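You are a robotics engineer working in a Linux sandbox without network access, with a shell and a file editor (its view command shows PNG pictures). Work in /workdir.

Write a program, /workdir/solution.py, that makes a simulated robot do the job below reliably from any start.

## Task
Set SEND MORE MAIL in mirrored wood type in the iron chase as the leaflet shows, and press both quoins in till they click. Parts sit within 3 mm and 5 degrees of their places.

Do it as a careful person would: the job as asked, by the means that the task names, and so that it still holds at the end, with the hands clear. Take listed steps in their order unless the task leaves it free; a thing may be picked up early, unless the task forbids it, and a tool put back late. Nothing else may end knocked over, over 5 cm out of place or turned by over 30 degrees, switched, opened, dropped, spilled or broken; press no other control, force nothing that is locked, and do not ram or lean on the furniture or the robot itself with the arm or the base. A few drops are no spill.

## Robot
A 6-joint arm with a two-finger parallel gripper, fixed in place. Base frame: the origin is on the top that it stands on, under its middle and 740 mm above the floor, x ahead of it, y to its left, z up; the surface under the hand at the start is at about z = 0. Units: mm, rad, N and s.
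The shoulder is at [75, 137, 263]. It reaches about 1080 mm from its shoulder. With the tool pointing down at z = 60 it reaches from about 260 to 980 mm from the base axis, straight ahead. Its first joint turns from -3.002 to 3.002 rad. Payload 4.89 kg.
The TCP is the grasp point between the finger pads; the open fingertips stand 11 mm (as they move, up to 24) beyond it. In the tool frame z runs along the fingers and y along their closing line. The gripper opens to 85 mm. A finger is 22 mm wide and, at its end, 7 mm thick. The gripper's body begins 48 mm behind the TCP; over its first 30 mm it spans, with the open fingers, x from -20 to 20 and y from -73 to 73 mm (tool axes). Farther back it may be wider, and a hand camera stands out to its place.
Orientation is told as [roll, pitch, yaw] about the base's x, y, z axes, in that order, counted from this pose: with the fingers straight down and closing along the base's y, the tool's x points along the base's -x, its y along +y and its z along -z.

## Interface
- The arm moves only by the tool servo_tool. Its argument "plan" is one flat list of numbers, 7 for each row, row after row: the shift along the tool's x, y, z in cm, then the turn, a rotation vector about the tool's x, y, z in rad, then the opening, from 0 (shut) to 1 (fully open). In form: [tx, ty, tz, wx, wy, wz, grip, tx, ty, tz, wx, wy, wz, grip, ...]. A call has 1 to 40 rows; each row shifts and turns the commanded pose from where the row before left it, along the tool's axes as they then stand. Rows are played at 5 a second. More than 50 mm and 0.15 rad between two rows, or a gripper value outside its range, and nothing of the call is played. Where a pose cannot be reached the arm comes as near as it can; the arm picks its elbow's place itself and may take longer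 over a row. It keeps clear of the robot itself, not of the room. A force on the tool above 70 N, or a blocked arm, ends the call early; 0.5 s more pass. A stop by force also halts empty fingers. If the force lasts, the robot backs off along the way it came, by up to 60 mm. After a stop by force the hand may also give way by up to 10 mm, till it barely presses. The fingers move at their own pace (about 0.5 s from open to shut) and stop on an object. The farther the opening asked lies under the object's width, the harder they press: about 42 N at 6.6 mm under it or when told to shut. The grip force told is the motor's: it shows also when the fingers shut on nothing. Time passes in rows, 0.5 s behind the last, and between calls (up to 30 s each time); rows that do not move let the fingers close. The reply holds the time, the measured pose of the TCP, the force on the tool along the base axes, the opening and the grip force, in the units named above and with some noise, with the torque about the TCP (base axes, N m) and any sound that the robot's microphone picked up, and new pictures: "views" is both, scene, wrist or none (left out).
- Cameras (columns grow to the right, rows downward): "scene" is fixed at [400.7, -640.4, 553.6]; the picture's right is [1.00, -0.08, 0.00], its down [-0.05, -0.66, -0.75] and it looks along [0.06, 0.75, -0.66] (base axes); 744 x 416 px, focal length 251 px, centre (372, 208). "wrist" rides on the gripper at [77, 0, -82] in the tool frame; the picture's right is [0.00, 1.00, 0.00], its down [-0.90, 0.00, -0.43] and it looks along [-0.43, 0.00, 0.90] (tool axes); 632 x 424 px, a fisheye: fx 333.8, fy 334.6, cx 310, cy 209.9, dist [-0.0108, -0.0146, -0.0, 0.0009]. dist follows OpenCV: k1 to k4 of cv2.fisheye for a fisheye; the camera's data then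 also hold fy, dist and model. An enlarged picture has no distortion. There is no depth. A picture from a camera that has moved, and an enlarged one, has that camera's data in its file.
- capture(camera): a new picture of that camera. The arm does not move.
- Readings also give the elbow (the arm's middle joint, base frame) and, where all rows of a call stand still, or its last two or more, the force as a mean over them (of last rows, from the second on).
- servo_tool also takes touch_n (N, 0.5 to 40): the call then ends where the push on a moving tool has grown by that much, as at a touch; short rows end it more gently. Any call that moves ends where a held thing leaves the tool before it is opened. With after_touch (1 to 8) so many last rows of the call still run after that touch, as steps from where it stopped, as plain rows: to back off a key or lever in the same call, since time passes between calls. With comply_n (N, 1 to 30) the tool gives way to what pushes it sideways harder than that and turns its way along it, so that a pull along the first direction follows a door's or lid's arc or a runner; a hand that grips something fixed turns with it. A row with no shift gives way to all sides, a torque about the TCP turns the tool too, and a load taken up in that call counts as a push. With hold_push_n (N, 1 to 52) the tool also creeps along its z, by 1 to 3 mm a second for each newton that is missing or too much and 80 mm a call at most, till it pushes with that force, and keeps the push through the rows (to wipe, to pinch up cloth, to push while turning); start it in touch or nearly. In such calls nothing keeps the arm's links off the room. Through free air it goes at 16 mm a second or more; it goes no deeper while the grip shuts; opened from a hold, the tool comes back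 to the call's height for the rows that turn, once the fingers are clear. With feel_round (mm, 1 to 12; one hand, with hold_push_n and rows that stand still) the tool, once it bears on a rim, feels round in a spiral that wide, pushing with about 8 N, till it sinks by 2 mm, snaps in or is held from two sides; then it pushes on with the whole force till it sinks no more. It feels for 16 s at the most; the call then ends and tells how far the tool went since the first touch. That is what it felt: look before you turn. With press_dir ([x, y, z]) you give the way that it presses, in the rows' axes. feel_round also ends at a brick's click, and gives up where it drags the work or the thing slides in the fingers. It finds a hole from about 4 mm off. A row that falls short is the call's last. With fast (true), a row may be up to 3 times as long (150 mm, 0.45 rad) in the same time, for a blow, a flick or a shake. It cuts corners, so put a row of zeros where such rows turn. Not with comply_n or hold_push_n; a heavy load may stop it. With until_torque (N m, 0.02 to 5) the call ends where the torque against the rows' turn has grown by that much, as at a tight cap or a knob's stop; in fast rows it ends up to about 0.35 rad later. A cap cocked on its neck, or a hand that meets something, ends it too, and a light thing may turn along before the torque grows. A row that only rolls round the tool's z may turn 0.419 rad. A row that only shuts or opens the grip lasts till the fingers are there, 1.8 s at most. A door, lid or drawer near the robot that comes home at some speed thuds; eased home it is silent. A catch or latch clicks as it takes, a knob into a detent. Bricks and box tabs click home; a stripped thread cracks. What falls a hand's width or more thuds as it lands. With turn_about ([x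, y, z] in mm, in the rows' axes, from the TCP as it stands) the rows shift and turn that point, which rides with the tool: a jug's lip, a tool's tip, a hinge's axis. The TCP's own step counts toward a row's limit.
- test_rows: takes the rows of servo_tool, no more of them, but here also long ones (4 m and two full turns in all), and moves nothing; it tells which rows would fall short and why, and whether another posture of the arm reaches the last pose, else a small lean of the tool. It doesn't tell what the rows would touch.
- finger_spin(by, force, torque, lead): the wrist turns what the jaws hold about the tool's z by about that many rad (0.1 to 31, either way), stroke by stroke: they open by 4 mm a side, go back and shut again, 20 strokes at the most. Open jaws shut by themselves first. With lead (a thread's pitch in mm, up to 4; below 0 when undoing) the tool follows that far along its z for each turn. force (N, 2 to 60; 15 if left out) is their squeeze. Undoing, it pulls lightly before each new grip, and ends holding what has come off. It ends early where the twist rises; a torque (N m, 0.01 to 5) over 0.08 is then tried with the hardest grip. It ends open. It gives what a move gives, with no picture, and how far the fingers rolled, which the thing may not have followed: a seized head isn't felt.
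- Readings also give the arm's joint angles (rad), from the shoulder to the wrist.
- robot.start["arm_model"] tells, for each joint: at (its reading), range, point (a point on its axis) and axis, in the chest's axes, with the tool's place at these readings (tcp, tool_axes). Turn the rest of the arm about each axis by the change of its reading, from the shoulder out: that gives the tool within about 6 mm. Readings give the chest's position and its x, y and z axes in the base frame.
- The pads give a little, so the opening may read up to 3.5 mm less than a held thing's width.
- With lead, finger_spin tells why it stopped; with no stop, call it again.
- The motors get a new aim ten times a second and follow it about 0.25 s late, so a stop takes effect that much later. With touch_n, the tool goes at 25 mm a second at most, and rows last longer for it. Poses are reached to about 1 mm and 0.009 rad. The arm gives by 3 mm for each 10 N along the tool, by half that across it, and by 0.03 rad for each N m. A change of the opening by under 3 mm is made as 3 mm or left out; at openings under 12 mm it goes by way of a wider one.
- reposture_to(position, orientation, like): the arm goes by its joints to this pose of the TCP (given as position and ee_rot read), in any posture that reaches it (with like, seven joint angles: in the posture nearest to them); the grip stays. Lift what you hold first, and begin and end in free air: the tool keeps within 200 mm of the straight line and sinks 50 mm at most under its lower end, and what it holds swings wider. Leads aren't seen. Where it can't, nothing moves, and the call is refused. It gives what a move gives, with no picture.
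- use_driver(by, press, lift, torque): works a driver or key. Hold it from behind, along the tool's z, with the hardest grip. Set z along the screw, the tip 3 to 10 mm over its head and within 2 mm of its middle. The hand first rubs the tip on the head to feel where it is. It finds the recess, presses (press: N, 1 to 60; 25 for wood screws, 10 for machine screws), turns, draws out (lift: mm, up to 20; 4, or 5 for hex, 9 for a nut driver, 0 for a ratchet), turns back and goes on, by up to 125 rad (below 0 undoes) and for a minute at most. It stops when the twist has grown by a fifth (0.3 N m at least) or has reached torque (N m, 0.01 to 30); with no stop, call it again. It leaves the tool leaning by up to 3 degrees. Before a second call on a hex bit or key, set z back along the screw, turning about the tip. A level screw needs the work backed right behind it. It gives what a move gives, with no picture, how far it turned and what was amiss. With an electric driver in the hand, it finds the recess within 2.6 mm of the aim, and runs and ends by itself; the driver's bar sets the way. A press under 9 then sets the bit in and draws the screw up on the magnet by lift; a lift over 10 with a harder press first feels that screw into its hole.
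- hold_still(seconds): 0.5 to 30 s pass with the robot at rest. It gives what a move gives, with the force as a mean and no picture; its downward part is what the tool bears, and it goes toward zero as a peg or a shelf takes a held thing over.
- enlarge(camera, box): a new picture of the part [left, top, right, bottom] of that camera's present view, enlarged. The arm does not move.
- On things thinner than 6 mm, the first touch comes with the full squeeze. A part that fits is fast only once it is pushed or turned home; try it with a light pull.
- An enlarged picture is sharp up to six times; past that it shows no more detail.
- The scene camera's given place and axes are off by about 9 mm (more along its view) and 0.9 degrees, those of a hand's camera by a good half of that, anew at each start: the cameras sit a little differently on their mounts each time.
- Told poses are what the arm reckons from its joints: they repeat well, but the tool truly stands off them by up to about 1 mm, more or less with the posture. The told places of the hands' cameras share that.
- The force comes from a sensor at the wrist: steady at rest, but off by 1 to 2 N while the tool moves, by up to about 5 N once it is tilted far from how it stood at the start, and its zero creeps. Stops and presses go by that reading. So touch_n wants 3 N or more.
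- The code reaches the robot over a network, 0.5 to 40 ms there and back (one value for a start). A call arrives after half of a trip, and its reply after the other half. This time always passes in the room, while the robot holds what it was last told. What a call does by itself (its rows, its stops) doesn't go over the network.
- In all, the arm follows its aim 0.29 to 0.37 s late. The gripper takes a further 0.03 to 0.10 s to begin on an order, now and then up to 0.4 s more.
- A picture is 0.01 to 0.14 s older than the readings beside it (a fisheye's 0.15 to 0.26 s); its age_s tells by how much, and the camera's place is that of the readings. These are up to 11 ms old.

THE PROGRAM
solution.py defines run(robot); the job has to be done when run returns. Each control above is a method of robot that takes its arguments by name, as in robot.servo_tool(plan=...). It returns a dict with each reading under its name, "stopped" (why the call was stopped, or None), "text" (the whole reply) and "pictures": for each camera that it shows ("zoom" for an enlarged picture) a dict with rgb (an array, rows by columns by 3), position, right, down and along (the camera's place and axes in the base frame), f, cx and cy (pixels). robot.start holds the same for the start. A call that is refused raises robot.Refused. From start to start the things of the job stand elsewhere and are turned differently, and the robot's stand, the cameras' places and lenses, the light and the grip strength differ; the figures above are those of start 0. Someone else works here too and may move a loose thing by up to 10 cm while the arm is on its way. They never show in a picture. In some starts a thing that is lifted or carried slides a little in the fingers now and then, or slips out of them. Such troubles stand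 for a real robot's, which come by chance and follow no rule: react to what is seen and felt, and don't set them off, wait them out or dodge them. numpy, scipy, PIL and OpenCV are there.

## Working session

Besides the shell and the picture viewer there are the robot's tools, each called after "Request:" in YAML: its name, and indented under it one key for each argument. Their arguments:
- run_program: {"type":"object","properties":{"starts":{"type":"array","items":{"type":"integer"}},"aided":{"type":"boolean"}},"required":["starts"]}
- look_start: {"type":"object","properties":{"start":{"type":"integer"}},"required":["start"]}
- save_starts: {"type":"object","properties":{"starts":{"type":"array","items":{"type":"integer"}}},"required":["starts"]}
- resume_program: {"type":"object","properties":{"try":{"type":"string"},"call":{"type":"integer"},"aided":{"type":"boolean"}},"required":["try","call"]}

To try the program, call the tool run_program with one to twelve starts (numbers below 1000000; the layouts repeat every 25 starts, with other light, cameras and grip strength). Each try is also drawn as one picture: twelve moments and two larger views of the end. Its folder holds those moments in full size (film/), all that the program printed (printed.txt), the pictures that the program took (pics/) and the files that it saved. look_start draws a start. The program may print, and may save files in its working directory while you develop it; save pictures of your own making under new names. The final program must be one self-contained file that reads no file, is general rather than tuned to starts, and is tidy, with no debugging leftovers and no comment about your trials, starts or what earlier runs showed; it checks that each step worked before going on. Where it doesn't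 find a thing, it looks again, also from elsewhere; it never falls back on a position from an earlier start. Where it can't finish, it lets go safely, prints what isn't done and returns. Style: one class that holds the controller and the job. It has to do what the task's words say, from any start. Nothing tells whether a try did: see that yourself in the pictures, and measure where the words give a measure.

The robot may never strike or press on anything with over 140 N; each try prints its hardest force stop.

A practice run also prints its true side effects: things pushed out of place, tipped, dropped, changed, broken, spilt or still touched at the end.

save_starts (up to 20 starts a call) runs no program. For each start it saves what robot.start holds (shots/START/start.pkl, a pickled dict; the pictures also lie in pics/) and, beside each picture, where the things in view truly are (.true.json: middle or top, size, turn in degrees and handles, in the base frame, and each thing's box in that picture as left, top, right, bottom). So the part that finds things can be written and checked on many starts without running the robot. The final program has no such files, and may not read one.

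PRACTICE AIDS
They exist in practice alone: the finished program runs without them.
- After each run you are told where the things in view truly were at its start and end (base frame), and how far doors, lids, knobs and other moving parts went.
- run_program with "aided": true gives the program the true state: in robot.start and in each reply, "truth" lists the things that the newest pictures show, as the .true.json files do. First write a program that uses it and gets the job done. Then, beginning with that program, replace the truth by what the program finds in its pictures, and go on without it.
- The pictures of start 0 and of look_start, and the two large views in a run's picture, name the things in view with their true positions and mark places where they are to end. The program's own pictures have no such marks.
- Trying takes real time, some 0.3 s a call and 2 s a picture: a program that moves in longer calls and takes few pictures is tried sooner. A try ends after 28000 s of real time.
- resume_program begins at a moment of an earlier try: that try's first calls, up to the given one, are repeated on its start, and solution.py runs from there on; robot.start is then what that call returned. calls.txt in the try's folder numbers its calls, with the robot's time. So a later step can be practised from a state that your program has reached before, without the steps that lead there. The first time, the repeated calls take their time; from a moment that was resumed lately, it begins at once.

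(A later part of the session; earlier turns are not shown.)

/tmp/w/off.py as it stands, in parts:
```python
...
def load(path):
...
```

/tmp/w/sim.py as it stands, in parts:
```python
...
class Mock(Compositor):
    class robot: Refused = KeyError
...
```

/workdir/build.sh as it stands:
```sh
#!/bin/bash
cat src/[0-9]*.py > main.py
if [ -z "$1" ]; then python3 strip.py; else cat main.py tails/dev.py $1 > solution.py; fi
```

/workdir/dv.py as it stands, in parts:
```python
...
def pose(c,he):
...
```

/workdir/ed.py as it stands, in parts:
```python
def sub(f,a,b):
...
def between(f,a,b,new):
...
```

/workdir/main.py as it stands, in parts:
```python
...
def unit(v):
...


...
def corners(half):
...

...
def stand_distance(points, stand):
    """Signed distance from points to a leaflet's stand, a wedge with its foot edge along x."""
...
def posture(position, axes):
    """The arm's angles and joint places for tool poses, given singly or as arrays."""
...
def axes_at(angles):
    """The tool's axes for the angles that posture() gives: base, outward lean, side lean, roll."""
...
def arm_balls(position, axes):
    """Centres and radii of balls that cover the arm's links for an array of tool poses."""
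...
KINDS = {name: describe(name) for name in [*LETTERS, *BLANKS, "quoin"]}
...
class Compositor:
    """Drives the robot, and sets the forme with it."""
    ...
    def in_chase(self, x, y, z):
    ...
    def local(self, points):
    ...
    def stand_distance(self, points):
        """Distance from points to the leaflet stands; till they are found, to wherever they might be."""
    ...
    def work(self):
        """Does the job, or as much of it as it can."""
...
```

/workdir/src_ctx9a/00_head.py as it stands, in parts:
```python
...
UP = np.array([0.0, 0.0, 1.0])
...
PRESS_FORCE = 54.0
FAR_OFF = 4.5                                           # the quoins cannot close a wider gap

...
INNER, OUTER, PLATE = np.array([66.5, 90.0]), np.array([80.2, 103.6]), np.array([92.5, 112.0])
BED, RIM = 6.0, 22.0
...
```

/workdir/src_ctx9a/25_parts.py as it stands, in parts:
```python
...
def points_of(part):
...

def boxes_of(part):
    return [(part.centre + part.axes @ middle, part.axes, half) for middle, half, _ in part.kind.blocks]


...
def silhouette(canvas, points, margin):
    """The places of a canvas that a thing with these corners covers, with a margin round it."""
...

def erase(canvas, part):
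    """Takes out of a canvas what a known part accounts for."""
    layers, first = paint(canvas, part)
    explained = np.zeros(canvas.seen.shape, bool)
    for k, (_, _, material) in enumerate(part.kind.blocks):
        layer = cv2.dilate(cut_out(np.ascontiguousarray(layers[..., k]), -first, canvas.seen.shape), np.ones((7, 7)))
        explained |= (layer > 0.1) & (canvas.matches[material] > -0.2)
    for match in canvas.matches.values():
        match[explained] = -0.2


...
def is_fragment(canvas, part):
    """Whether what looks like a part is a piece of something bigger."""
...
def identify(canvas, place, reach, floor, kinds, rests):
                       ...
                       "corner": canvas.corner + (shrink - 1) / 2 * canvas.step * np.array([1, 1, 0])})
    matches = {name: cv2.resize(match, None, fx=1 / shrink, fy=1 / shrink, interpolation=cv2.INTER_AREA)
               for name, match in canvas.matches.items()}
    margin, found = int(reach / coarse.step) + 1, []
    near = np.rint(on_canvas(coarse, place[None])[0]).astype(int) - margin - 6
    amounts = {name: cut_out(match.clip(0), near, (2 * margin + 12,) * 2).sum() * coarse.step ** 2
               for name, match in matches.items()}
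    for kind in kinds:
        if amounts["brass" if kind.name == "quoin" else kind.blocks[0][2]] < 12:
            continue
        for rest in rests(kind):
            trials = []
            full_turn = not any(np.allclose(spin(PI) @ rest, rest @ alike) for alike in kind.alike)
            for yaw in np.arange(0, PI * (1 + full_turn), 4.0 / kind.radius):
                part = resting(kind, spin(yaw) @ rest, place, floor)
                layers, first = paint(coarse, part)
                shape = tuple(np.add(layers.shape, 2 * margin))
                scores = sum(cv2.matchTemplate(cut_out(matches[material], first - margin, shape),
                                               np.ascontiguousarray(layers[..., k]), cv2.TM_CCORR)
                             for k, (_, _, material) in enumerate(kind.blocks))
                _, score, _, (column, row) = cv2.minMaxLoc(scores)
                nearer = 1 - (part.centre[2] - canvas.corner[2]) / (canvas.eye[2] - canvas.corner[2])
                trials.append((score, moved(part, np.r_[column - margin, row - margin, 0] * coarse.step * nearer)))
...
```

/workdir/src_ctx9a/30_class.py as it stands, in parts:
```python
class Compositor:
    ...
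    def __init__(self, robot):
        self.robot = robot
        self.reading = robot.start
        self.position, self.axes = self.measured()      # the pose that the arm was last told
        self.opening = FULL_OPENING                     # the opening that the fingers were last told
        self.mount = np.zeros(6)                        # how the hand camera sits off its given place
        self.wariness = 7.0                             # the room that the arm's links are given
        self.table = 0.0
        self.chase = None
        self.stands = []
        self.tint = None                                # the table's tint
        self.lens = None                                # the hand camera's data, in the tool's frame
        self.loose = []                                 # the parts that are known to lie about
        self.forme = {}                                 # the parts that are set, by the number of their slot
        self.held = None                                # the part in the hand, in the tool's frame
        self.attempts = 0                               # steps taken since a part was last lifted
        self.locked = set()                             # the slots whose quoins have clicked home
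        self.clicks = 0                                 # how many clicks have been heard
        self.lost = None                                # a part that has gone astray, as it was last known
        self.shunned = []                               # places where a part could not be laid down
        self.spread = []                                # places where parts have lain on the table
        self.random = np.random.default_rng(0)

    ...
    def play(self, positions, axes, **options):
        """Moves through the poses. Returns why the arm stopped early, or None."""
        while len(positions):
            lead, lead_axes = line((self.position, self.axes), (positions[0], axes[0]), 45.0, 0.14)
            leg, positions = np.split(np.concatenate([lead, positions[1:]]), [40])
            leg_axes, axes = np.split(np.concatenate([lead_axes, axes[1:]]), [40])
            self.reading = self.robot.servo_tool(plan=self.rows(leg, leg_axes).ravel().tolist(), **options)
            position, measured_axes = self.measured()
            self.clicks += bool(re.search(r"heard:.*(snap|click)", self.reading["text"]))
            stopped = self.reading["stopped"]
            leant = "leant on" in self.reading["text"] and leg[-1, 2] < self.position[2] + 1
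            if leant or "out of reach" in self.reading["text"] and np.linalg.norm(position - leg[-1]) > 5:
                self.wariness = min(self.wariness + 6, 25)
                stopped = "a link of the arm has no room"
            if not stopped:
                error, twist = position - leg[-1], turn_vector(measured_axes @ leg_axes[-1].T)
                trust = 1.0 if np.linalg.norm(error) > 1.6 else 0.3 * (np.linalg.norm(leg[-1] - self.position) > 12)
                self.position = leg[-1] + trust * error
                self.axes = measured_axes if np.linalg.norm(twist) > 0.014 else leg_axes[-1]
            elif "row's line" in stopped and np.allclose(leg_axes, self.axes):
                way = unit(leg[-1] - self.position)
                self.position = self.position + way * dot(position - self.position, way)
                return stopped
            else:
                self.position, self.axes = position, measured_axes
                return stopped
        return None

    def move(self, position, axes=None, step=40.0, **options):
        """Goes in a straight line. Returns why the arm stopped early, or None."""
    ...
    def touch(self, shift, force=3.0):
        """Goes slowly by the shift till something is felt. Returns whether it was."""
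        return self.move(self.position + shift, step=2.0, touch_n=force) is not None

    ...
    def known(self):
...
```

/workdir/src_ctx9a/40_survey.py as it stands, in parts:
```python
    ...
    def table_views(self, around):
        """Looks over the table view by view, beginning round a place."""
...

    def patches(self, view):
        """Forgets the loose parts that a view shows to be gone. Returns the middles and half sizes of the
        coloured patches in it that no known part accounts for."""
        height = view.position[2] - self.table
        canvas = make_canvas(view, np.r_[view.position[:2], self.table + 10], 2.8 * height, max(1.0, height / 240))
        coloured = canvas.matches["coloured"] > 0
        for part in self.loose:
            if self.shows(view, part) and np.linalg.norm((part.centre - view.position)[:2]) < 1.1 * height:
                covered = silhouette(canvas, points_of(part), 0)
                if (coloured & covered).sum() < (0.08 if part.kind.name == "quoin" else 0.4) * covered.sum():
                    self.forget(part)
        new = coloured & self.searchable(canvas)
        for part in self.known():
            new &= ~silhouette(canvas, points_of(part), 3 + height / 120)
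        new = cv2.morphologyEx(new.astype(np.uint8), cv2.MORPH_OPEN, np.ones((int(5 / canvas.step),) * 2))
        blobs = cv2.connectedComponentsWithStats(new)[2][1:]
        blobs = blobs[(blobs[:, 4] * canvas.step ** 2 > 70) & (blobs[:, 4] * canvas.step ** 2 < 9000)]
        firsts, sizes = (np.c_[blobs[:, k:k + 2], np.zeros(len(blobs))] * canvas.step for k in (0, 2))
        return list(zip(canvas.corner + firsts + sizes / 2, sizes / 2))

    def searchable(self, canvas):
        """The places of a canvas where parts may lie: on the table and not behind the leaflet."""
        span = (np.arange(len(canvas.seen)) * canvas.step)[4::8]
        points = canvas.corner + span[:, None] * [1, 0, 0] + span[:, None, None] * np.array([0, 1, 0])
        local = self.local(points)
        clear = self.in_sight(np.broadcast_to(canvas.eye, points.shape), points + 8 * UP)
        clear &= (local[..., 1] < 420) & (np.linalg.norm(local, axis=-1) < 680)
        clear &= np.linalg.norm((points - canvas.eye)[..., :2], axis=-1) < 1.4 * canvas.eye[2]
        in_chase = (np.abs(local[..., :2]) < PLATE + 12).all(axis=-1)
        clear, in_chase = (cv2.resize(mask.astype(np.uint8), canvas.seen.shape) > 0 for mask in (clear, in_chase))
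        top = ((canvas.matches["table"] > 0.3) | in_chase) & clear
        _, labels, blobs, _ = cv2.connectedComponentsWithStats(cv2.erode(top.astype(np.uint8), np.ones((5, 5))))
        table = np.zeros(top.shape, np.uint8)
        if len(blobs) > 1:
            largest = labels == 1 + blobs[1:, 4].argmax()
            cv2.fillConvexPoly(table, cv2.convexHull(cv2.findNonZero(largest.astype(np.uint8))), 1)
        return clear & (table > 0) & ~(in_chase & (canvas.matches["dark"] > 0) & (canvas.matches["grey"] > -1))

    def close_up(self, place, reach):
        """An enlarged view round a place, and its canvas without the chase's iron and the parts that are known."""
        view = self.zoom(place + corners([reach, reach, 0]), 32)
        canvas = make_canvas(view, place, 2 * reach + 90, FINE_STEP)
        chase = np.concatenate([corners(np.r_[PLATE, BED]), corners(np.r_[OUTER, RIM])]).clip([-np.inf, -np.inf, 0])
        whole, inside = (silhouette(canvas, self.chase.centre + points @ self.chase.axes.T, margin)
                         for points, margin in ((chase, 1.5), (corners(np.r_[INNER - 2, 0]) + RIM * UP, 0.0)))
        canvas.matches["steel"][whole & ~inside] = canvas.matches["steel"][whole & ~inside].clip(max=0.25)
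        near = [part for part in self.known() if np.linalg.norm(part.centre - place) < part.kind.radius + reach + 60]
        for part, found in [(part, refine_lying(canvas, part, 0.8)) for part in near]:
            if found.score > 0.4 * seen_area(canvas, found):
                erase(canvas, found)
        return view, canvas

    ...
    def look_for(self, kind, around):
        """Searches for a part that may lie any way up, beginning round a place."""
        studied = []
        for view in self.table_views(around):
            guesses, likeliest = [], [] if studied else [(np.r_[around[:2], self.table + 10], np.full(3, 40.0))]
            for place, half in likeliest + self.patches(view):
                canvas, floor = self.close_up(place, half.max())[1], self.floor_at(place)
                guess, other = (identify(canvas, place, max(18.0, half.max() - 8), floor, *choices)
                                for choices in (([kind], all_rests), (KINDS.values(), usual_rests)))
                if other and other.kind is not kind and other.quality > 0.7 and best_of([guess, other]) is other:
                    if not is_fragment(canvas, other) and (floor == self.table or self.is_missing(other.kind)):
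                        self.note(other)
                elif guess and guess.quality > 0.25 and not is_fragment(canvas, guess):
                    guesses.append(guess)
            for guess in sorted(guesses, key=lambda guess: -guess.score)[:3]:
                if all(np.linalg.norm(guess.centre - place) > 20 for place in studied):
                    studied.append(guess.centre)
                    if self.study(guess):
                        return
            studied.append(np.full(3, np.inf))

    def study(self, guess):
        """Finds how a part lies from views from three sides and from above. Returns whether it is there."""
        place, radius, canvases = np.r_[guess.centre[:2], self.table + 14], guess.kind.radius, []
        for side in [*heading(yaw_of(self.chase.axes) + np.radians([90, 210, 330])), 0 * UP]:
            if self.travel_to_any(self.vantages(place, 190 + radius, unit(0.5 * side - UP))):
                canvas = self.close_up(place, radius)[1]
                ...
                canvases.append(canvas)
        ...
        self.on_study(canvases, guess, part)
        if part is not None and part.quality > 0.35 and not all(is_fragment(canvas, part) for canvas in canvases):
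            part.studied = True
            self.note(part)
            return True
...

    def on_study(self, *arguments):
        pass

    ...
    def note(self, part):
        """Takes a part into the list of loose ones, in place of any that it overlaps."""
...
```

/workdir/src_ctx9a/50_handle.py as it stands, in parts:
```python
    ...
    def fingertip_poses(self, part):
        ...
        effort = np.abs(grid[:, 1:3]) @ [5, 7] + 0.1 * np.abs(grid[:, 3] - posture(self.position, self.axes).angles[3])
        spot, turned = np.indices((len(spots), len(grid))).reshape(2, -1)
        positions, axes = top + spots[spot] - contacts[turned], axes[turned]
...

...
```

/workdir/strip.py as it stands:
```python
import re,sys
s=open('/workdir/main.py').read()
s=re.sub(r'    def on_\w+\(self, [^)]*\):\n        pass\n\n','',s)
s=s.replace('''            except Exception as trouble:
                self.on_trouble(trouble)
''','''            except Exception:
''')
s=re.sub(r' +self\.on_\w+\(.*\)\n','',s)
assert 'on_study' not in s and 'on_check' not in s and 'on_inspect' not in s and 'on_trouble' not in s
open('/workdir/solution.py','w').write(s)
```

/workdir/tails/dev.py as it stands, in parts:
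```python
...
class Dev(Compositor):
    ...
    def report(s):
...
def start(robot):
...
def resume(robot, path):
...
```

View /workdir/v/a.png

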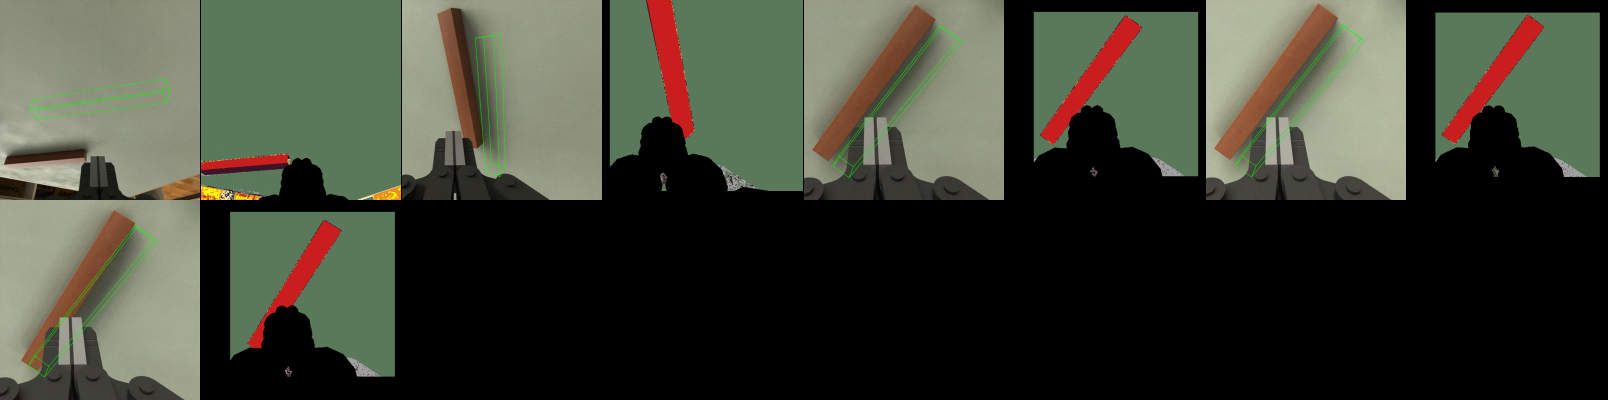

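```bash
cd /workdir && ./lg.sh 046_start58 712 775 210 | grep -v -E "#[0-9]+ (enlarge|capture)" | cut -c1-170 | grep -v "op 8[45]" | head -40; sed -n '/def dragging_pose/,/def drag_free/p' src/50_handle.py; cat > t39.py <<'E'
import re, glob, numpy as np
N = r'(-?[\d.]+(?:e-?\d+)?)'
def vec(s): return np.array([float(x) for x in s.split()])
out = []
for f in sorted(glob.glob('runs/04[0-9]_*/log.txt') + glob.glob('runs/03[6-9]_*/log.txt')):
    L = open(f).read().split('\n')
    for i, l in enumerate(L):
        if ' DRAG ' not in l: continue
        p, sh, ang = [vec(x) for x in re.findall(r'\[([^\]]*)\]', l)[1:4]]
        rest = L[i+1:i+12]; notes = [k for k, r in enumerate(rest) if ' note ' in r]
        if not notes or any('DRAG' in r or 'INSPECT' in r for r in rest[:notes[0]]): continue
        k = notes[0]; name = rest[k].split('note ')[1].split(' at')[0]; exp = vec(re.findall(r'\[([^\]]*)\]', rest[k])[1])
        nxt = [r for r in L[i+k+2:i+k+5] if ' note ' in r or 'TROUBLE' in r][:1]
        err = 'LOST' if not nxt or 'TROUBLE' in nxt[0] else round(float(np.linalg.norm(vec(re.findall(r'\[([^\]]*)\]', nxt[0])[1]) - exp)), 1)
        if nxt and 'anew' in nxt[0]: continue
        F = [re.findall(r'F \[([^\]]*)\]', r)[0].split(',')[2] for r in rest[:k] if 'F [' in r]
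        print(f[5:-8], name, int(np.linalg.norm(sh)), ang[1:].round(), 'err', err, 'Fz', *F[-4:-1])
E
python3 t39.py | sed 's/  */ /g'
```

```text
[712] STUDY side strip at [280.2 -133.9 8. ] up [0. 0. 1.] yaw -41.1 q 0.82 -> side strip at [279.8 -134. 8. ] up [0. 0. 1.] yaw -41.2 q 0.84 False TRUE side furn [279.7 
[712] note side strip at [279.8 -134. 8. ] up [0. 0. 1.] yaw -41.2 q 0.84
[712] grip side strip at [279.8 -134. 8. ] up [0. 0. 1.] yaw -41.2 q 0.84 None 0.4s
[712] DRAG [278.8 -138.2 41.8] [-15.6 15.6 0. ] [-7.3 14.3 0.1 -135.2]
 #713 t1287 rows8 [278.8 -137.5 77.6] F [0.9, 1.2, 0.0] op 0.0 34.8 
 #714 t1289 rows6 T [278.8 -138.5 48.7] F [0.4, 1.2, -0.3] op 0.0 34.4 
 #715 t1290 rows6 T [279.6 -138.3 41.9] F [0.5, 1.0, 0.0] op 0.0 34.6 ['STOP6
 #716 t1291 rows1 [279.6 -138.3 41.9] F [0.4, 0.7, 1.9] op 0.0 34.4 
 #717 t1293 rows6 T [263.3 -122.1 40.3] F [0.9, 0.9, 0.2] op 0.0 35.0 
 #718 t1294 rows2 [264.2 -122.9 92. ] F [0.8, 0.2, -1.2] op 0.0 34.7 
[718] note side strip at [264.6 -118.4 8. ] up [0. 0. 1.] yaw -41.2 q 0.84
[719] TROUBLE the side strip is no longer where it was
 #720 t1296 rows3 [264.2 -122.9 91.7] F [1.0, 0.1, -1.2] op 0.0 34.1 
[720] FILL 15 side strip
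[742] STUDY side strip at [275.2 -128.1 8. ] up [0. 0. 1.] yaw -36.1 q 0.82 -> side strip at [274.5 -127.8 8. ] up [0. 0. 1.] yaw -36.7 q 0.83 False TRUE side furn [274.7
[742] note side strip at [274.5 -127.8 8. ] up [0. 0. 1.] yaw -36.7 q 0.83
[742] grip side strip at [274.5 -127.8 8. ] up [0. 0. 1.] yaw -36.7 q 0.83 None 0.4s
[742] DRAG [273.3 -126.3 40.6] [-8.5 8.5 0. ] [-7.1 14.3 0. 90. ]
 #743 t1337 rows13 [273.8 -125.8 76.6] F [1.3, 0.1, -0.1] op 0.0 34.3 
 #744 t1339 rows6 T [274.2 -125.8 47.9] F [1.3, 1.3, -0.7] op 0.0 34.9 
 #745 t1340 rows6 T [274.2 -125.8 40.3] F [1.0, 0.1, 0.5] op 0.0 34.2 ['STOP6
 #746 t1341 rows1 [274.2 -125.8 40.3] F [0.4, 0.2, 2.0] op 0.0 34.5 
 #747 t1343 rows4 T [265.4 -117.1 40.4] F [1.6, 0.8, 1.8] op 0.0 34.4 
 #748 t1344 rows2 [265.5 -116.9 90. ] F [-0.1, 0.5, -0.7] op 0.0 34.8 
[748] note side strip at [266.5 -118.9 8. ] up [0. 0. 1.] yaw -36.7 q 0.83
[749] note side strip at [267.3 -120. 8. ] up [0. 0. 1.] yaw -36.7 q 0.66
[749] DRAG [265.5 -118.6 40.4] [-8.5 8.5 0. ] [-7.2 0. 0. 90. ]
 #750 t1349 rows6 [265.3 -118.6 76.1] F [0.5, 0.4, -0.6] op 0.0 35.2 
 #751 t1351 rows6 T [265.1 -118.1 47.7] F [0.1, 1.2, -0.4] op 0.0 34.8 
 #752 t1353 rows6 T [265.5 -118.4 40.2] F [0.0, 1.3, -1.0] op 0.0 32.9 ['STOP6
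 #753 t1353 rows1 [265.5 -118.4 40.1] F [-0.6, 1.0, 1.2] op 0.0 32.7 
 #754 t1355 rows4 T [257.6 -110.4 40. ] F [1.7, 0.9, 1.8] op 0.0 33.0 
 #755 t1356 rows2 [257.1 -109.9 90. ] F [0.4, 1.0, -1.1] op 0.0 34.7 
[755] note side strip at [258.9 -111.4 8. ] up [0. 0. 1.] yaw -36.7 q 0.66
[756] note side strip at [259. -111.4 8. ] up [0. 0. 1.] yaw -36.7 q 0.66
[756] grip side strip at [259. -111.4 8. ] up [0. 0. 1.] yaw -36.7 q 0.66 (array([-8.9, 0. , 0. , 72.9]), 0.0, np.float64(31.0), None) 0.0s
 #757 t1358 rows7 [242.7 -132.9 88.9] F [0.3, 1.2, -0.5] op 30.9 0.1 
[758] note side strip at [259.5 -111.1 8. ] up [0. 0. 1.] yaw -36.6 q 0.97
 #759 t1359 rows1 [242.8 -132.5 60.8] F [-0.2, 0.9, -0.3] op 30.9 0.0 
 #760 t1361 rows6 T [243.1 -132.5 33.9] F [0.1, 0.6, -0.4] op 30.9 0.0 
    def dragging_pose(self, part, poses, shift):
        """The best of the fingertip poses for taking a part along by a shift, or None."""
        order = np.argsort(poses.effort + 0.2 * np.linalg.norm(np.cross(poses.spots, unit(shift)), axis=1))[:120]
        for group in np.split(order, [15]):
            if len(group):
                room = np.min([self.slack(poses.positions[group] + offset, poses.axes[group], 0.0, but=part)
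                               for offset in (UP + shift / 2, UP + shift, LIFT * UP + shift)], axis=0)
                for best in group[room > 0]:
                    return poses.positions[best], poses.axes[best]
        return None

    def drag(self, pose, shift):
        """Rests the shut fingertips lightly on a part, and slides it along under them. Returns how far they went."""
        self.opening = 0.0
        self.travel(pose[0] + LIFT * UP, pose[1])
        if self.move(pose[0] + 7 * UP, step=5.0, touch_n=3.0) or self.touch(-12 * UP):
            self.move(self.position - UP)
            self.move(self.position + shift, step=4.0, touch_n=6.0)
        self.move(self.position + (LIFT + 15) * UP)
        return (self.position - pose[0]) * [1, 1, 0]

    def drag_free(self, part):
039_start6 quoin 70 [29. 0. 90.] err 0.6 Fz -0.1 1.7 3.2
039_start8 side strip 160 [29. 0. 45.] err 5.0 Fz -0.3 1.4 1.0
040_start0 reglet 12 [37. 1. 89.] err 2.5 Fz 1.0 2.3 3.3
040_start1 reglet 70 [29. 0. 90.] err LOST Fz 1.1 2.7 -0.1
040_start1 quoin 70 [ 37. 0. -90.] err 2.1 Fz 1.5 3.4 3.0
040_start11 D 70 [ 8. -36. -34.] err 2.1 Fz 2.1 3.2 4.1
040_start4 D 21 [-14. 0. 45.] err 3.3 Fz 1.5 2.7 3.4
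041_start27 side strip 40 [27. 19. 86.] err 1.9 Fz 3.6 5.3 5.4
041_start36 D 70 [ 8. -36. -34.] err 2.2 Fz 1.3 2.7 3.9
042_start28 side strip 160 [ 0. 0. 20.] err 0.0 Fz 0.4 2.5 0.3
042_start28 side strip 159 [ 0. 0. 20.] err 0.0 Fz 0.5 2.5 -0.5
042_start28 side strip 159 [ 0. 0. 20.] err 0.0 Fz 0.1 2.5 0.0
042_start28 side strip 160 [ 0. 0. 20.] err 0.0 Fz 0.4 2.5 2.5
042_start28 side strip 160 [ 0. 0. 20.] err 0.0 Fz 0.5 2.2 -0.5
042_start28 side strip 12 [ 0. 0. 20.] err 4.1 Fz 0.8 3.0 3.2
042_start28 side strip 12 [ 0. 0. 20.] err 4.4 Fz 0.4 2.5 0.4
042_start28 side strip 12 [ 0. 0. 20.] err 1.6 Fz 0.9 3.1 2.2
042_start28 side strip 12 [ 0. 0. 20.] err 1.6 Fz 0.6 2.6 3.5
042_start28 side strip 22 [ 0. 0. 20.] err 4.8 Fz 0.6 2.9 2.8
042_start28 side strip 22 [ 0. 0. 21.] err 2.6 Fz 0.3 2.6 2.1
042_start28 side strip 22 [ 0. 0. 20.] err 2.8 Fz 0.6 2.6 2.6
042_start28 side strip 22 [ 0. 0. 21.] err 3.2 Fz 0.6 2.7 2.6
042_start28 side strip 12 [ 0. 0. 20.] err 0.4 Fz 1.2 3.0 3.2
042_start28 side strip 22 [ 0. 0. 20.] err 9.2 Fz 0.4 2.8 2.6
042_start28 side strip 22 [ 0. 0. 20.] err 3.3 Fz 0.4 2.6 3.3
042_start28 side strip 12 [ 0. 0. 21.] err 2.4 Fz 0.5 2.7 3.0
042_start28 side strip 12 [ 0. 0. 20.] err 4.1 Fz 1.0 2.9 2.5
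042_start28 side strip 159 [ 0. 0. 21.] err LOST Fz 0.8 2.9 0.4
042_start28 side strip 159 [ 0. 0. 20.] err 0.0 Fz 0.7 2.9 0.4
042_start28 side strip 159 [ 0. 0. 20.] err 0.0 Fz 0.3 2.8 3.6
042_start28 side strip 159 [ 0. 0. 20.] err 0.0 Fz 0.8 2.8 0.0
042_start28 side strip 12 [ 0. 0. 20.] err 0.2 Fz 1.1 3.1 2.0
042_start28 side strip 12 [ 0. 0. 21.] err 1.4 Fz 0.3 2.7 2.7
042_start28 side strip 22 [ 0. 0. 21.] err 4.0 Fz 0.5 2.7 0.7
042_start28 side strip 12 [ 0. 0. 20.] err 2.1 Fz 1.4 3.2 2.7
042_start28 side strip 12 [ 0. 0. 20.] err 0.8 Fz 0.5 2.6 3.0
042_start28 side strip 12 [ 0. 0. 20.] err 0.5 Fz 0.8 2.8 3.0
042_start28 side strip 12 [ 0. 0. 20.] err 2.0 Fz 0.8 2.7 3.2
042_start28 side strip 22 [ 0. 0. 20.] err 2.4 Fz 0.8 2.6 3.0
042_start28 side strip 22 [ 0. 0. 21.] err 3.5 Fz 0.5 2.8 1.8
042_start28 side strip 22 [ 0. 0. 20.] err 4.0 Fz 0.9 2.8 3.3
042_start28 side strip 12 [ 0. 0. 21.] err 4.0 Fz 0.7 2.9 2.9
042_start28 side strip 12 [ 0. 0. 20.] err 4.9 Fz 0.5 2.8 2.2
042_start28 side strip 12 [ 0. 0. 21.] err 3.2 Fz 0.5 2.5 3.2
042_start28 side strip 12 [ 0. 0. 20.] err 2.4 Fz 0.6 2.5 2.3
042_start28 side strip 22 [ 0. 0. 21.] err 0.0 Fz 0.7 2.6 2.0
042_start28 side strip 12 [ 0. 0. 20.] err 3.0 Fz 0.7 2.5 2.8
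042_start28 side strip 22 [ 0. 0. 20.] err 6.2 Fz 0.7 2.4 3.8
042_start28 side strip 22 [ 0. 0. 20.] err 1.6 Fz 0.8 2.9 2.6
042_start28 side strip 22 [ 0. 0. 21.] err 0.2 Fz 0.6 2.8 3.4
042_start28 side strip 12 [ 0. 0. 20.] err 0.8 Fz 0.8 2.9 1.8
042_start28 side strip 12 [ 0. 0. 20.] err 4.4 Fz 0.3 2.2 3.1
042_start28 side strip 22 [ 0. 0. 20.] err 3.2 Fz 0.5 2.3 2.1
042_start28 side strip 22 [ 0. 0. 21.] err 2.5 Fz 0.6 2.8 2.0
042_start28 side strip 22 [ 0. 0. 20.] err 3.5 Fz 0.5 2.6 2.9
042_start28 side strip 12 [ 0. 0. 21.] err 4.8 Fz 0.7 2.7 2.8
042_start28 side strip 12 [ 0. 0. 20.] err 3.2 Fz 0.5 2.7 3.5
042_start28 side strip 12 [ 0. 0. 20.] err 4.8 Fz 1.0 2.5 2.9
042_start28 side strip 12 [ 0. 0. 20.] err 5.6 Fz 0.2 2.7 2.4
042_start28 side strip 12 [ 0. 0. 21.] err 4.8 Fz 0.5 2.3 3.1
042_start28 side strip 12 [ 0. 0. 20.] err 3.2 Fz -0.2 2.1 3.1
042_start28 side strip 22 [ 0. 0. 20.] err 4.9 Fz 0.7 2.5 2.5
042_start28 side strip 12 [ 0. 0. 21.] err 1.6 Fz 0.1 2.5 3.3
042_start28 side strip 22 [ 0. 0. 20.] err 5.3 Fz 0.5 2.5 0.4
042_start28 side strip 159 [ 0. 0. 20.] err LOST Fz 0.2 2.5 -0.4
042_start28 side strip 159 [ 0. 0. 20.] err 0.0 Fz 0.4 2.4 -0.1
042_start28 side strip 159 [ 0. 0. 20.] err 0.0 Fz 0.9 2.8 -0.1
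042_start28 side strip 12 [ 0. 0. 20.] err 4.5 Fz 0.8 2.7 2.4
042_start28 side strip 12 [ 0. 0. 20.] err 7.2 Fz 0.5 2.3 2.4
042_start28 side strip 22 [ 0. 0. 21.] err 3.2 Fz 0.6 2.4 2.8
042_start28 side strip 22 [ 0. 0. 20.] err 2.4 Fz 1.0 2.8 2.3
042_start28 side strip 22 [ 0. 0. 21.] err 2.5 Fz 0.9 2.8 2.2
042_start28 side strip 22 [ 0. 0. 20.] err 2.6 Fz 0.0 1.9 2.4
042_start28 side strip 12 [ 0. 0. 21.] err 2.4 Fz 0.8 2.6 3.7
042_start28 side strip 12 [ 0. 0. 20.] err 2.4 Fz 0.6 2.5 2.4
042_start28 side strip 22 [ 0. 0. 21.] err 1.0 Fz 0.5 2.7 2.2
042_start28 side strip 12 [ 0. 0. 20.] err 2.8 Fz 0.0 2.8 3.4
042_start28 side strip 22 [ 0. 0. 20.] err 0.0 Fz 0.7 3.0 3.3
042_start28 side strip 12 [ 0. 0. 20.] err 4.4 Fz 0.5 2.5 2.3
042_start28 side strip 12 [ 0. 0. 20.] err 4.8 Fz 0.5 2.7 2.5
042_start28 side strip 12 [ 0. 0. 21.] err 2.4 Fz 0.8 3.0 3.2
042_start28 side strip 12 [ 0. 0. 20.] err 0.4 Fz 0.9 2.9 3.2
042_start28 side strip 22 [ 0. 0. 20.] err 4.8 Fz 0.5 2.9 2.6
042_start28 side strip 22 [ 0. 0. 21.] err 2.4 Fz 0.3 2.5 2.9
042_start28 side strip 22 [ 0. 0. 20.] err 2.4 Fz 0.3 2.4 2.3
042_start28 side strip 12 [ 0. 0. 21.] err 3.6 Fz 0.7 3.0 2.9
042_start28 side strip 12 [ 0. 0. 20.] err 4.4 Fz 0.5 2.5 2.4
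042_start28 side strip 22 [ 0. 0. 21.] err 3.2 Fz 0.7 2.7 2.5
042_start28 side strip 22 [ 0. 0. 20.] err 2.0 Fz 0.6 3.0 2.7
042_start28 side strip 12 [ 0. 0. 21.] err 3.6 Fz 0.2 3.1 3.0
042_start28 side strip 12 [ 0. 0. 20.] err 2.0 Fz -0.1 2.6 3.9
042_start28 side strip 22 [ 0. 0. 20.] err 4.5 Fz 0.2 2.2 2.9
042_start28 side strip 22 [ 0. 0. 21.] err 2.8 Fz 1.2 3.2 2.2
042_start28 side strip 22 [ 0. 0. 20.] err 2.8 Fz 0.5 2.8 2.7
042_start28 side strip 12 [ 0. 0. 21.] err 5.6 Fz 0.3 2.6 2.6
042_start28 side strip 12 [ 0. 0. 20.] err 6.6 Fz 0.1 2.6 2.5
042_start28 side strip 12 [ 0. 0. 21.] err 5.7 Fz 0.4 2.4 3.0
042_start28 side strip 12 [ 0. 0. 20.] err 0.8 Fz -0.4 2.2 3.1
042_start36 D 70 [ 8. -36. -34.] err 2.0 Fz 1.7 2.1 4.0
043_start25 reglet 12 [37. 1. 88.] err 0.3 Fz 1.5 3.0 3.2
043_start26 reglet 70 [29. 0. 90.] err LOST Fz 1.1 2.8 -0.2
043_start26 quoin 70 [ 37. 0. -90.] err 1.0 Fz 0.3 2.4 2.1
043_start29 D 21 [-14. 0. 45.] err 2.6 Fz 1.9 3.1 3.1
043_start31 quoin 70 [29. -0. 90.] err 2.7 Fz -0.5 1.0 3.1
044_start25 reglet 12 [37. 1. 88.] err 0.7 Fz 1.4 3.0 3.1
044_start27 side strip 40 [27. 19. 86.] err 1.7 Fz 4.3 6.0 6.5
045_start25 reglet 12 [37. 1. 88.] err 0.9 Fz 0.8 2.7 3.5
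045_start27 side strip 22 [13. 18. 40.] err 2.0 Fz 3.5 5.5 5.4
046_start56 quoin 70 [29. 0. 90.] err 1.7 Fz 1.7 2.9 3.8
046_start58 side strip 160 [29. 0. 0.] err LOST Fz -1.0 -1.2 -0.8
046_start58 side strip 160 [ 37. 0. -90.] err LOST Fz 0.3 1.9 -1.7
046_start58 side strip 22 [ 14. 0. -135.] err LOST Fz 0.0 1.7 -0.9
046_start58 side strip 22 [ 14. 0. -135.] err LOST Fz -0.2 1.3 -1.1
046_start58 side strip 22 [ 14. 0. -135.] err LOST Fz 0.0 1.9 0.2
046_start58 side strip 12 [14. 0. 90.] err 1.4 Fz 0.5 2.0 1.8
046_start58 side strip 12 [ 0. 0. 90.] err 0.1 Fz -1.0 1.2 1.8
```

```bash
cd /workdir && cat src/10_math.py | sed -n '55,146p'; grep -n "STAND" runs/046_start58/log.txt | sed 's/  */ /g'; grep -n "leant" runs/04[0-9]_*/log.txt runs/03[6-9]_*/log.txt | cut -c1-200 | sed 's/  */ /g' | head -20
```

```text
    local = (points - stand.centre) @ stand.axes
    from_top = local[..., 1:] - [STAND_LEAN, STAND_HEIGHT]
    front, back = STAND_SLOPE[1:], unit(np.array([STAND_LEAN - STAND_DEPTH, STAND_HEIGHT]))
    profile = np.where((from_top @ front > 0) & (from_top @ back > 0), np.linalg.norm(from_top, axis=-1),
                       np.maximum(from_top @ [-front[1], front[0]], from_top @ [back[1], -back[0]]))
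    beside = np.abs(local[..., 0]) - STAND_HALF_WIDTH
    return np.hypot(np.maximum(profile, 0), np.maximum(beside, 0)) + np.minimum(np.maximum(profile, beside), 0)


def posture(position, axes):
    """The arm's angles and joint places for tool poses, given singly or as arrays."""
    fingers = axes[..., 2]
    wrist = position - TOOL_LENGTH * fingers
    offset = wrist - SHOULDER
    radius = np.maximum(np.hypot(offset[..., 0], offset[..., 1]), WRIST_ASIDE)
    base = np.arctan2(offset[..., 1], offset[..., 0]) - np.arcsin(WRIST_ASIDE / radius)
    ahead, aside = heading(base), heading(base + PI / 2)
    link = unit(np.cross(fingers, aside))
    across = np.cross(link, fingers)
    out, height = dot(offset - WRIST_LINK * link, ahead), (offset - WRIST_LINK * link)[..., 2]
    span = np.maximum(np.hypot(out, height), 1.0)
    rise = np.arctan2(height, out) + np.arccos(
        np.clip((UPPER_ARM ** 2 + span ** 2 - FOREARM ** 2) / (2 * UPPER_ARM * span), -1, 1))
    elbow = SHOULDER + UPPER_ARM * (np.cos(rise)[..., None] * ahead + np.sin(rise)[..., None] * UP)
    angles = np.stack([base, np.arctan2(link[..., 2], dot(link, ahead)), np.arcsin(dot(fingers, aside)),
                       np.arctan2(dot(np.cross(across, axes[..., 1]), fingers), dot(across, axes[..., 1]))], -1)
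    works = ((span < UPPER_ARM + FOREARM - 6) & (span > 190) & (out > 120)
             & (np.abs(angles) < [2.85, 1.45, 1.04, 2.97]).all(axis=-1))
    return Record(angles=angles, works=works, span=span, elbow=elbow, wrist=wrist, link=link, aside=aside)


def axes_at(angles):
    """The tool's axes for the angles that posture() gives: base, outward lean, side lean, roll."""
    return (spin(angles[..., 0]) @ turn([0, -1, 0], angles[..., 1]) @ turn([1, 0, 0], angles[..., 2])
            @ TOOL_DOWN @ spin(angles[..., 3]))


def hand_balls(opening):
    """Balls (x, y, z, radius) in the tool frame that cover the fingers, and the rest of the hand."""
    tip, gap = tip_reach(opening), opening / 2
    fingers, body = [], [(0, 0, -60, 30), (0, 0, -95, 42), (-25, 0, -95, 30), (83, 0, -93, 24), (55, 0, -100, 18)]
    for side in (-1, 1):
        fingers += [(x, side * (gap + 3.3), tip - 3.3, 3.6) for x in (-8.2, -4, 0, 4, 8.2)]
        fingers += [(x, side * (gap + 6.5), tip - back, 7) for x in (-4.5, 4.5) for back in (12, 20, 30)]
        body += [(0, side * (gap + 16), tip - 48, 14), (0, side * (gap / 2 + 35), -52, 20),
                 (0, side * (gap / 2 + 30), -72, 22)]
    return np.array(fingers, float), np.array(body, float)


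def arm_balls(position, axes):
    """Centres and radii of balls that cover the arm's links for an array of tool poses."""
    arm = posture(position, axes)
    fingers, aside = axes[..., 2], arm.aside
    knuckle = arm.wrist - WRIST_LINK * arm.link
    links = [(SHOULDER + 133 * aside, arm.elbow + 133 * aside, [74] * 3 + [50] * 9 + [76] * 3),
             (arm.elbow + 7 * aside, knuckle - 127 * aside, [71, 71, 71, 64, 47, 43, 43, 43, 50, 59, 62, 65, 65]),
             (knuckle - 90 * aside, knuckle, [42] * 4),
             (knuckle - 23 * arm.link, arm.wrist, [45] * 5),
             (arm.wrist - 25 * fingers, position - 125 * fingers, [44] * 6)]
    centres = [a + (b - a) * t for a, b, radii in links for t in np.linspace(0, 1, len(radii))]
    return np.stack(centres, axis=-2), np.concatenate([radii for _, _, radii in links]), arm.works


def stack(poses):
    return np.array([pose[0] for pose in poses]), np.array([pose[1] for pose in poses])


def line(start, end, step=40.0, turn_step=0.12):
    """Poses on the straight line between two (position, axes) pairs, the first left out."""
    vector = turn_vector(end[1] @ start[1].T)
    angle = np.linalg.norm(vector)
    count = int(max(1, np.ceil(np.linalg.norm(end[0] - start[0]) / step), np.ceil(angle / turn_step)))
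    t = np.arange(1, count + 1) / count
    return start[0] + t[:, None] * (end[0] - start[0]), turn(unit(vector), t * angle) @ start[1]


def sweep(start, end):
    """Like line(), but turning the wrist's joints evenly, the long way round if need be."""
    first, last = posture(*start).angles, posture(*end).angles
    change = np.abs(last - first)
    angle = change[1] + change[2] + abs((last - first) @ [1, 0, 0, -1]) + 0.5 * change[0]
    count = int(max(1, np.ceil(np.linalg.norm(end[0] - start[0]) / 40), np.ceil(angle / 0.13)))
    t = np.arange(1, count + 1)[:, None] / count
    return start[0] + t * (end[0] - start[0]), axes_at(first + t * (last - first))


def halfway(positions, axes):
    """The poses in the middle between neighbouring ones."""
    turns = turn_vector(axes[1:] @ axes[:-1].transpose(0, 2, 1))
    return (positions[1:] + positions[:-1]) / 2, Rotation.from_rotvec(turns / 2).as_matrix() @ axes[:-1]


43:[42] STAND True [ 4.7 139. 0.4] -> [ -1.3 129. 0.4] -0.0 room 63.0
46:[44] STAND True [ 0. 560. 0.] -> [ -0. 558.7 0. ] 179.7 room -19.0
56:[53] STAND True [ 40.5 558.5 0. ] -> [ 39.5 557.2 0. ] 179.8 room 17.0
749:[591] STAND True [198.2 127.2 0.4] -> [198.2 127.9 0.4] -0.4 room 217.0
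760:[601] STAND True [119.9 556.3 0. ] -> [120.9 554.2 0. ] 179.3 room 92.0
1164:[904] STAND True [ -1.4 129.6 0.4] -> [ 0.6 127.6 0.4] -0.0 room 65.0
1175:[914] STAND True [ 1.8 557.8 0. ] -> [ -1.2 557.1 0. ] 179.7 room -20.0
runs/046_start58/log.txt:764: #603 t1069 rows7 T [ 275.1 -245.8 50.6] F [1.2, -0.2, -1.0] op 0.0 34.3 ['the upper arm leant on something, up to 15 N']
runs/046_start58/log.txt:765: #604 t1069 rows1 [ 275.6 -246.1 50. ] F [0.9, -0.1, -1.2] op 0.0 34.4 ['the upper arm leant on something, up to 22 N']
runs/046_start58/log.txt:766: #605 t1078 rows40 T [275.9 -86.8 48.3] F [1.5, -0.2, -0.8] op 0.0 34.1 ['the upper arm leant on something, up to 22 N']
```

```bash
cd /workdir && cat > t40.py <<'E'
from off import *
st = pickle.load(open('runs/046_start58/state_s16.pkl','rb'))
j = Compositor.__new__(Compositor); vars(j).update(st); j.wariness = 7
for p in j.loose + list(j.forme.values()): p.kind = KINDS[p.kind.name]
print([j.local(s.centre) for s in j.stands])
for pos, ang in (([275.1,-245.8,50.6], [-11.2,28.6,0,0]), ([275.9,-86.8,48.3], [-11.2,28.6,0,0]), ([271,-239.5,37.8], [-11.2,37.2,0,-90])):
    P = j.in_chase(*pos); A = axes_at(np.radians(ang))
    c, r, w = arm_balls(P[None], A[None]); c = c[0]; po = posture(P, A)
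    print('span', po.span, 'elbow', po.elbow, w)
    for s in j.stands:
        d = stand_distance(c, s) - r; k = d.argsort()[:3]; print('  ', k, d[k], c[k[0]], (c[k[0]] - s.centre) @ s.axes)
E
python3 t40.py; grep -n -A12 -E "^(call )?603" runs/046_start58/calls.txt | head -20 | cut -c1-250
```

```text
[array([198.2, 127.9,   0.4]), array([120.9, 554.2,   0. ])]
span 788.33912005326 elbow [469.1 -81.2 344.8] [ True]
   [13 12 14] [20.7 22.8 27.7] [465.7  55.1 339. ] [-260.8  124.8  339. ]
   [8 7 9] [27.7 32.5 34.4] [319.6  84.1 309.7] [263.2 179.3 310.1]
span 678.0995829172737 elbow [433.7 -29.1 463.4] [ True]
   [32 31 33] [ 87.9 109.6 112.9] [724.4  82.7 201.8] [-56.9 -36.8 201.8]
   [8 7 9] [81.3 82.7 86.8] [283.8 116.  377.5] [266.6 131.4 377.9]
span 762.7661727736114 elbow [466.  -80.5 359.3] [ True]
   [13 12 14] [32.  33.2 39.2] [462.9  55.7 352.4] [-262.4  127.2  352.4]
   [8 7 9] [33.4 37.1 40.2] [317.9  84.4 318. ] [264.2 177.8 318.4]
603:603 1068.6 s servo_tool
604-604 1069.4 s servo_tool
605-605 1078.1 s servo_tool
606-606 1079.2 s servo_tool
607-607 1079.2 s enlarge
608-608 1080.6 s servo_tool
609-609 1084.5 s servo_tool
610-610 1084.6 s capture
611-611 1084.8 s enlarge
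612-612 1084.9 s enlarge
613-613 1085.2 s enlarge
614-614 1086.2 s enlarge
615-615 1086.6 s enlarge
```

```bash
cd /workdir && python3 - <<'E'
from ed import *
sub('25_parts.py', '''        if amounts["brass" if kind.name == "quoin" else kind.blocks[0][2]] < 12:
            continue
        for rest in rests(kind):
            trials = []
''', '''        for rest in rests(kind):
            if amounts["brass" if kind.name == "quoin" and not is_bare(kind, rest) else kind.blocks[0][2]] < 12:
                continue
            trials = []
''')
sub('25_parts.py', '''def boxes_of(part):''', '''def is_bare(kind, axes):
    """Whether a part shows no colour from above: a quoin that lies on its key."""
    return kind.name == "quoin" and axes[2, 2] < -0.9


def boxes_of(part):''')
sub('25_parts.py', '''def erase(canvas, part):''', '''def blobs_of(canvas, mask):
    """The middles and half sizes of the patches of a mask that have about the size of parts."""
    mask = cv2.morphologyEx(mask.astype(np.uint8), cv2.MORPH_OPEN, np.ones((int(5 / canvas.step),) * 2))
    blobs = cv2.connectedComponentsWithStats(mask)[2][1:]
    blobs = blobs[(blobs[:, 4] * canvas.step ** 2 > 70) & (blobs[:, 4] * canvas.step ** 2 < 9000)]
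    firsts, sizes = (np.c_[blobs[:, k:k + 2], np.zeros(len(blobs))] * canvas.step for k in (0, 2))
    return list(zip(canvas.corner + firsts + sizes / 2, sizes / 2))


def erase(canvas, part):''')
between('40_survey.py', '    def patches(self, view):', '        height = view.position[2]', '''    def patches(self, view, grey_too=False):
        """Forgets the loose parts that a view shows to be gone. Returns the middles and half sizes of the
        coloured patches in it that no known part accounts for."""
''')
between('40_survey.py', '        new = coloured & self.searchable(canvas)', '    def searchable', '''        new = self.searchable(canvas)
        for part in self.known():
            new &= ~silhouette(canvas, points_of(part), 3 + height / 120)
        masks = [coloured] + [(canvas.matches["grey"] > 0) & ~self.iron_on(canvas)] * grey_too
        return [patch for mask in masks for patch in blobs_of(canvas, mask & new)]

    def iron_on(self, canvas):
        """The places of a canvas that the chase's frame and the edge of its bed plate cover."""
        whole = np.concatenate([corners(np.r_[PLATE, BED]), corners(np.r_[OUTER, RIM])]).clip([-np.inf, -np.inf, 0])
        inside = corners(np.r_[INNER - 2, 0]) + RIM * UP
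        whole, inside = (self.chase.centre + points @ self.chase.axes.T for points in (whole, inside))
        return silhouette(canvas, whole, 1.5) & ~silhouette(canvas, inside, 0.0)

''')
between('40_survey.py', '        chase = np.concatenate([corners(np.r_[PLATE', '        near = [part for part in self.known()', '''        iron = self.iron_on(canvas)
        canvas.matches["steel"][iron] = canvas.matches["steel"][iron].clip(max=0.25)
''')
sub('40_survey.py', '''        studied = []
        for view in self.table_views(around):''', '''        self.searches += 1
        if self.searches > 12:
            raise RuntimeError(f"the {kind.name} could not be recovered")
        studied = []
        for view in self.table_views(around):''')
sub('40_survey.py', '''likeliest + self.patches(view):''', '''likeliest + self.patches(view, grey_too=kind.name == "quoin"):''')
between('40_survey.py', '        if part is not None and part.quality > 0.35 and not all', '    def on_study', '''        if part is None or part.quality < (0.65 if is_bare(part.kind, part.axes) else 0.35):
            return False
        if all(is_fragment(canvas, part) for canvas in canvases):
            return False
        part.studied = True
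        self.note(part)
        return True

''')
sub('30_class.py', '''        self.locked = set() ''', '''        self.searches = 0                               # searches made since then
        self.locked = set() ''')
sub('50_handle.py', '''        self.attempts = 0
''', '''        self.attempts = self.searches = 0
''')
sub('30_class.py', '''                stopped = "a link of the arm has no room"''', '''                stopped = NO_ROOM''')
sub('00_head.py', '''FAR_OFF = 4.5 ''', '''NO_ROOM = "a link of the arm has no room"
FAR_OFF = 4.5 ''')
sub('30_class.py', '''        """Goes slowly by the shift till something is felt. Returns whether it was."""
        return self.move(self.position + shift, step=2.0, touch_n=force) is not None''', '''        """Goes slowly by the shift till something is felt. Returns why the arm stopped, or None."""
        return self.move(self.position + shift, step=2.0, touch_n=force)''')
sub('50_handle.py', '''        if self.move(pose[0] + 7 * UP, step=5.0, touch_n=3.0) or self.touch(-12 * UP):
            self.move(self.position - UP)
''', '''        if (self.move(pose[0] + 7 * UP, step=5.0, touch_n=3.0) or self.touch(-12 * UP)) not in (None, NO_ROOM):
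            self.move(self.position - UP)
''')
sub('50_handle.py', '''        order = np.argsort(poses.effort + 0.2 * np.linalg.norm(np.cross(poses.spots, unit(shift)), axis=1))[:120]
''', '''        aside = np.linalg.norm(np.cross(poses.spots, unit(shift)), axis=1)
        chance = self.searches * self.random.random(len(aside))         # a pose that lost the part is not repeated
        order = np.argsort(poses.effort + 0.2 * aside + chance)[:120]
''')
sub('50_handle.py', '''        spot, turned = np.indices''', '''        effort += 1.2 * (lowest.sum(axis=1) == 1)                       # a fingertip's corner slips off easily
        spot, turned = np.indices''')
E
grep -n "self.touch(" src/*.py | cut -c1-140; ./build.sh tails/full.py; sed -i "s/^    o = d\['part'\]; o.kind.*//" t37.py; python3 t37.py runs/046_start56/d1118_study.pkl runs/046_start56/d0847_study.pkl runs/046_start56/d1065_study.pkl | sed 's/np.float64//g; s/array//g; s/  */ /g'; cat rs.sh
```

```text
src/40_survey.py:200:        if not self.touch(-26 * UP):
src/40_survey.py:208:            if not self.touch(13 * way):
src/50_handle.py:200:            self.touch(-12 * UP)
src/50_handle.py:248:        if (self.move(pose[0] + 7 * UP, step=5.0, touch_n=3.0) or self.touch(-12 * UP)) not in (None, NO_ROOM):
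src/60_set.py:72:        self.move(self.position - (TYPE_TOP + 7 - BED) * UP, step=5.0, touch_n=3.0) or self.touch(-8 * UP)
src/60_set.py:81:        self.touch(14 * self.chase.axes[:, 0])
src/60_set.py:231:        self.touch(-11 * UP)
src/60_set.py:300:            self.move(poses.positions[best] + 9 * UP, step=5.0, touch_n=3.0) or self.touch(-14 * UP)
(([ 131., -216., 15.]), ([ 0., 0., -1.]), 2623, (0.9)) (([ 131., -216., 16.]), ([ 0., 0., -1.]), 2665, (0.9))
(([ 130., -218., 27.]), ([ 0., 0., -1.]), 1492, (0.45)) (([ 130., -217., 17.]), ([-0.1, -0.2, -1. ]), 2546, (0.86))
new (([ 131., -216., 15.]), ([-0., -0., -1.]), 2631, (0.9))
(([190., 145., 21.]), ([0., 1., 0.]), 777, (0.21)) (([193., 152., 24.]), ([-0.1, 0.8, 0.6]), 903, (0.15))
(([189., 140., 27.]), ([ 0., 0., -1.]), 730, (0.17)) (([192., 151., 27.]), ([ 0.1, -0.5, -0.8]), 987, (0.18))
(([196., 153., 15.]), ([ 0., 0., -1.]), 705, (0.16)) (([201., 162., 16.]), ([ 0. , -0.6, -0.8]), 955, (0.19))
(([208., 150., 27.]), ([ 0., 0., -1.]), 580, (0.14)) (([206., 148., 28.]), ([ 0.1, 0.5, -0.9]), 775, (0.18))
(([184., 127., 30.]), ([-1., 0., 0.]), 421, (0.22)) (([190., 133., 34.]), ([-0.9, -0.2, 0.4]), 562, (0.19))
(([207., 160., 19.]), ([0., 0., 1.]), 415, (0.11)) (([210., 161., 21.]), ([ 0.2, -0.1, 1. ]), 642, (0.14))
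(([205., 167., 7.]), ([0., 0., 1.]), 344, (0.08)) (([207., 167., 7.]), ([0.1, 0. , 1. ]), 417, (0.09))
new (([199., 156., 9.]), ([0., 1., 0.]), 753, (0.21))
#!/bin/bash
# rs.sh RUN tag : build a resuming solution; prints the call to resume at
sed "s#STATE#$1/state_$2.pkl#" tails/r.py > /tmp/r.py; ./build.sh /tmp/r.py
python3 -c "
import pickle,main; print('call', pickle.load(open('runs/$1/state_$2.pkl','rb'))['call'])"Traceback (most recent call last):
  File "/workdir/t37.py", line 19, in <module>
    print('new', D(fit_freely(cs, place, kind, floor)))
                 ~^^^^^^^^^^^^^^^^^^^^^^^^^^^^^^^^^^^^
  File "/workdir/t37.py", line 16, in <lambda>
    D = lambda p: (j.local(p.centre).round(), p.axes[2].round(1), round(p.score), round(p.quality, 2))
                           ^^^^^^^^
AttributeError: 'NoneType' object has no attribute 'centre'
```

```bash
cd /workdir && cat tails/r.py; cat > /tmp/r.py <<'E'
def run(robot):
    j = resume(robot, '046_start56/state_s18.pkl'); j.searches = 0; j.robot.n = 715
    print('opening', robot.start['opening'], robot.start['gripper_force'], j.local(np.array(robot.start['position'])))
    j.lost = Record(**{**vars(j.loose[0]), 'centre': j.in_chase(99, -191, 60)}); j.loose = []; j.opening = robot.start['opening']
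    j.get_bearings = j.calibrate = j.make_room = j.find_parts = lambda: None
    j.state = lambda tag: None; j.robot.cap = 1100
    try: j.work()
    except Abort as e: print('ABORT', e)
    finally: j.report()
E
./build.sh /tmp/r.py
```

```text
def run(robot):
    j = resume(robot, 'STATE')
    j.get_bearings = j.calibrate = j.make_room = j.find_parts = lambda: None
    try: j.work()
    except Abort as e: print('ABORT', e)
    finally: j.state('end'); j.report()
```

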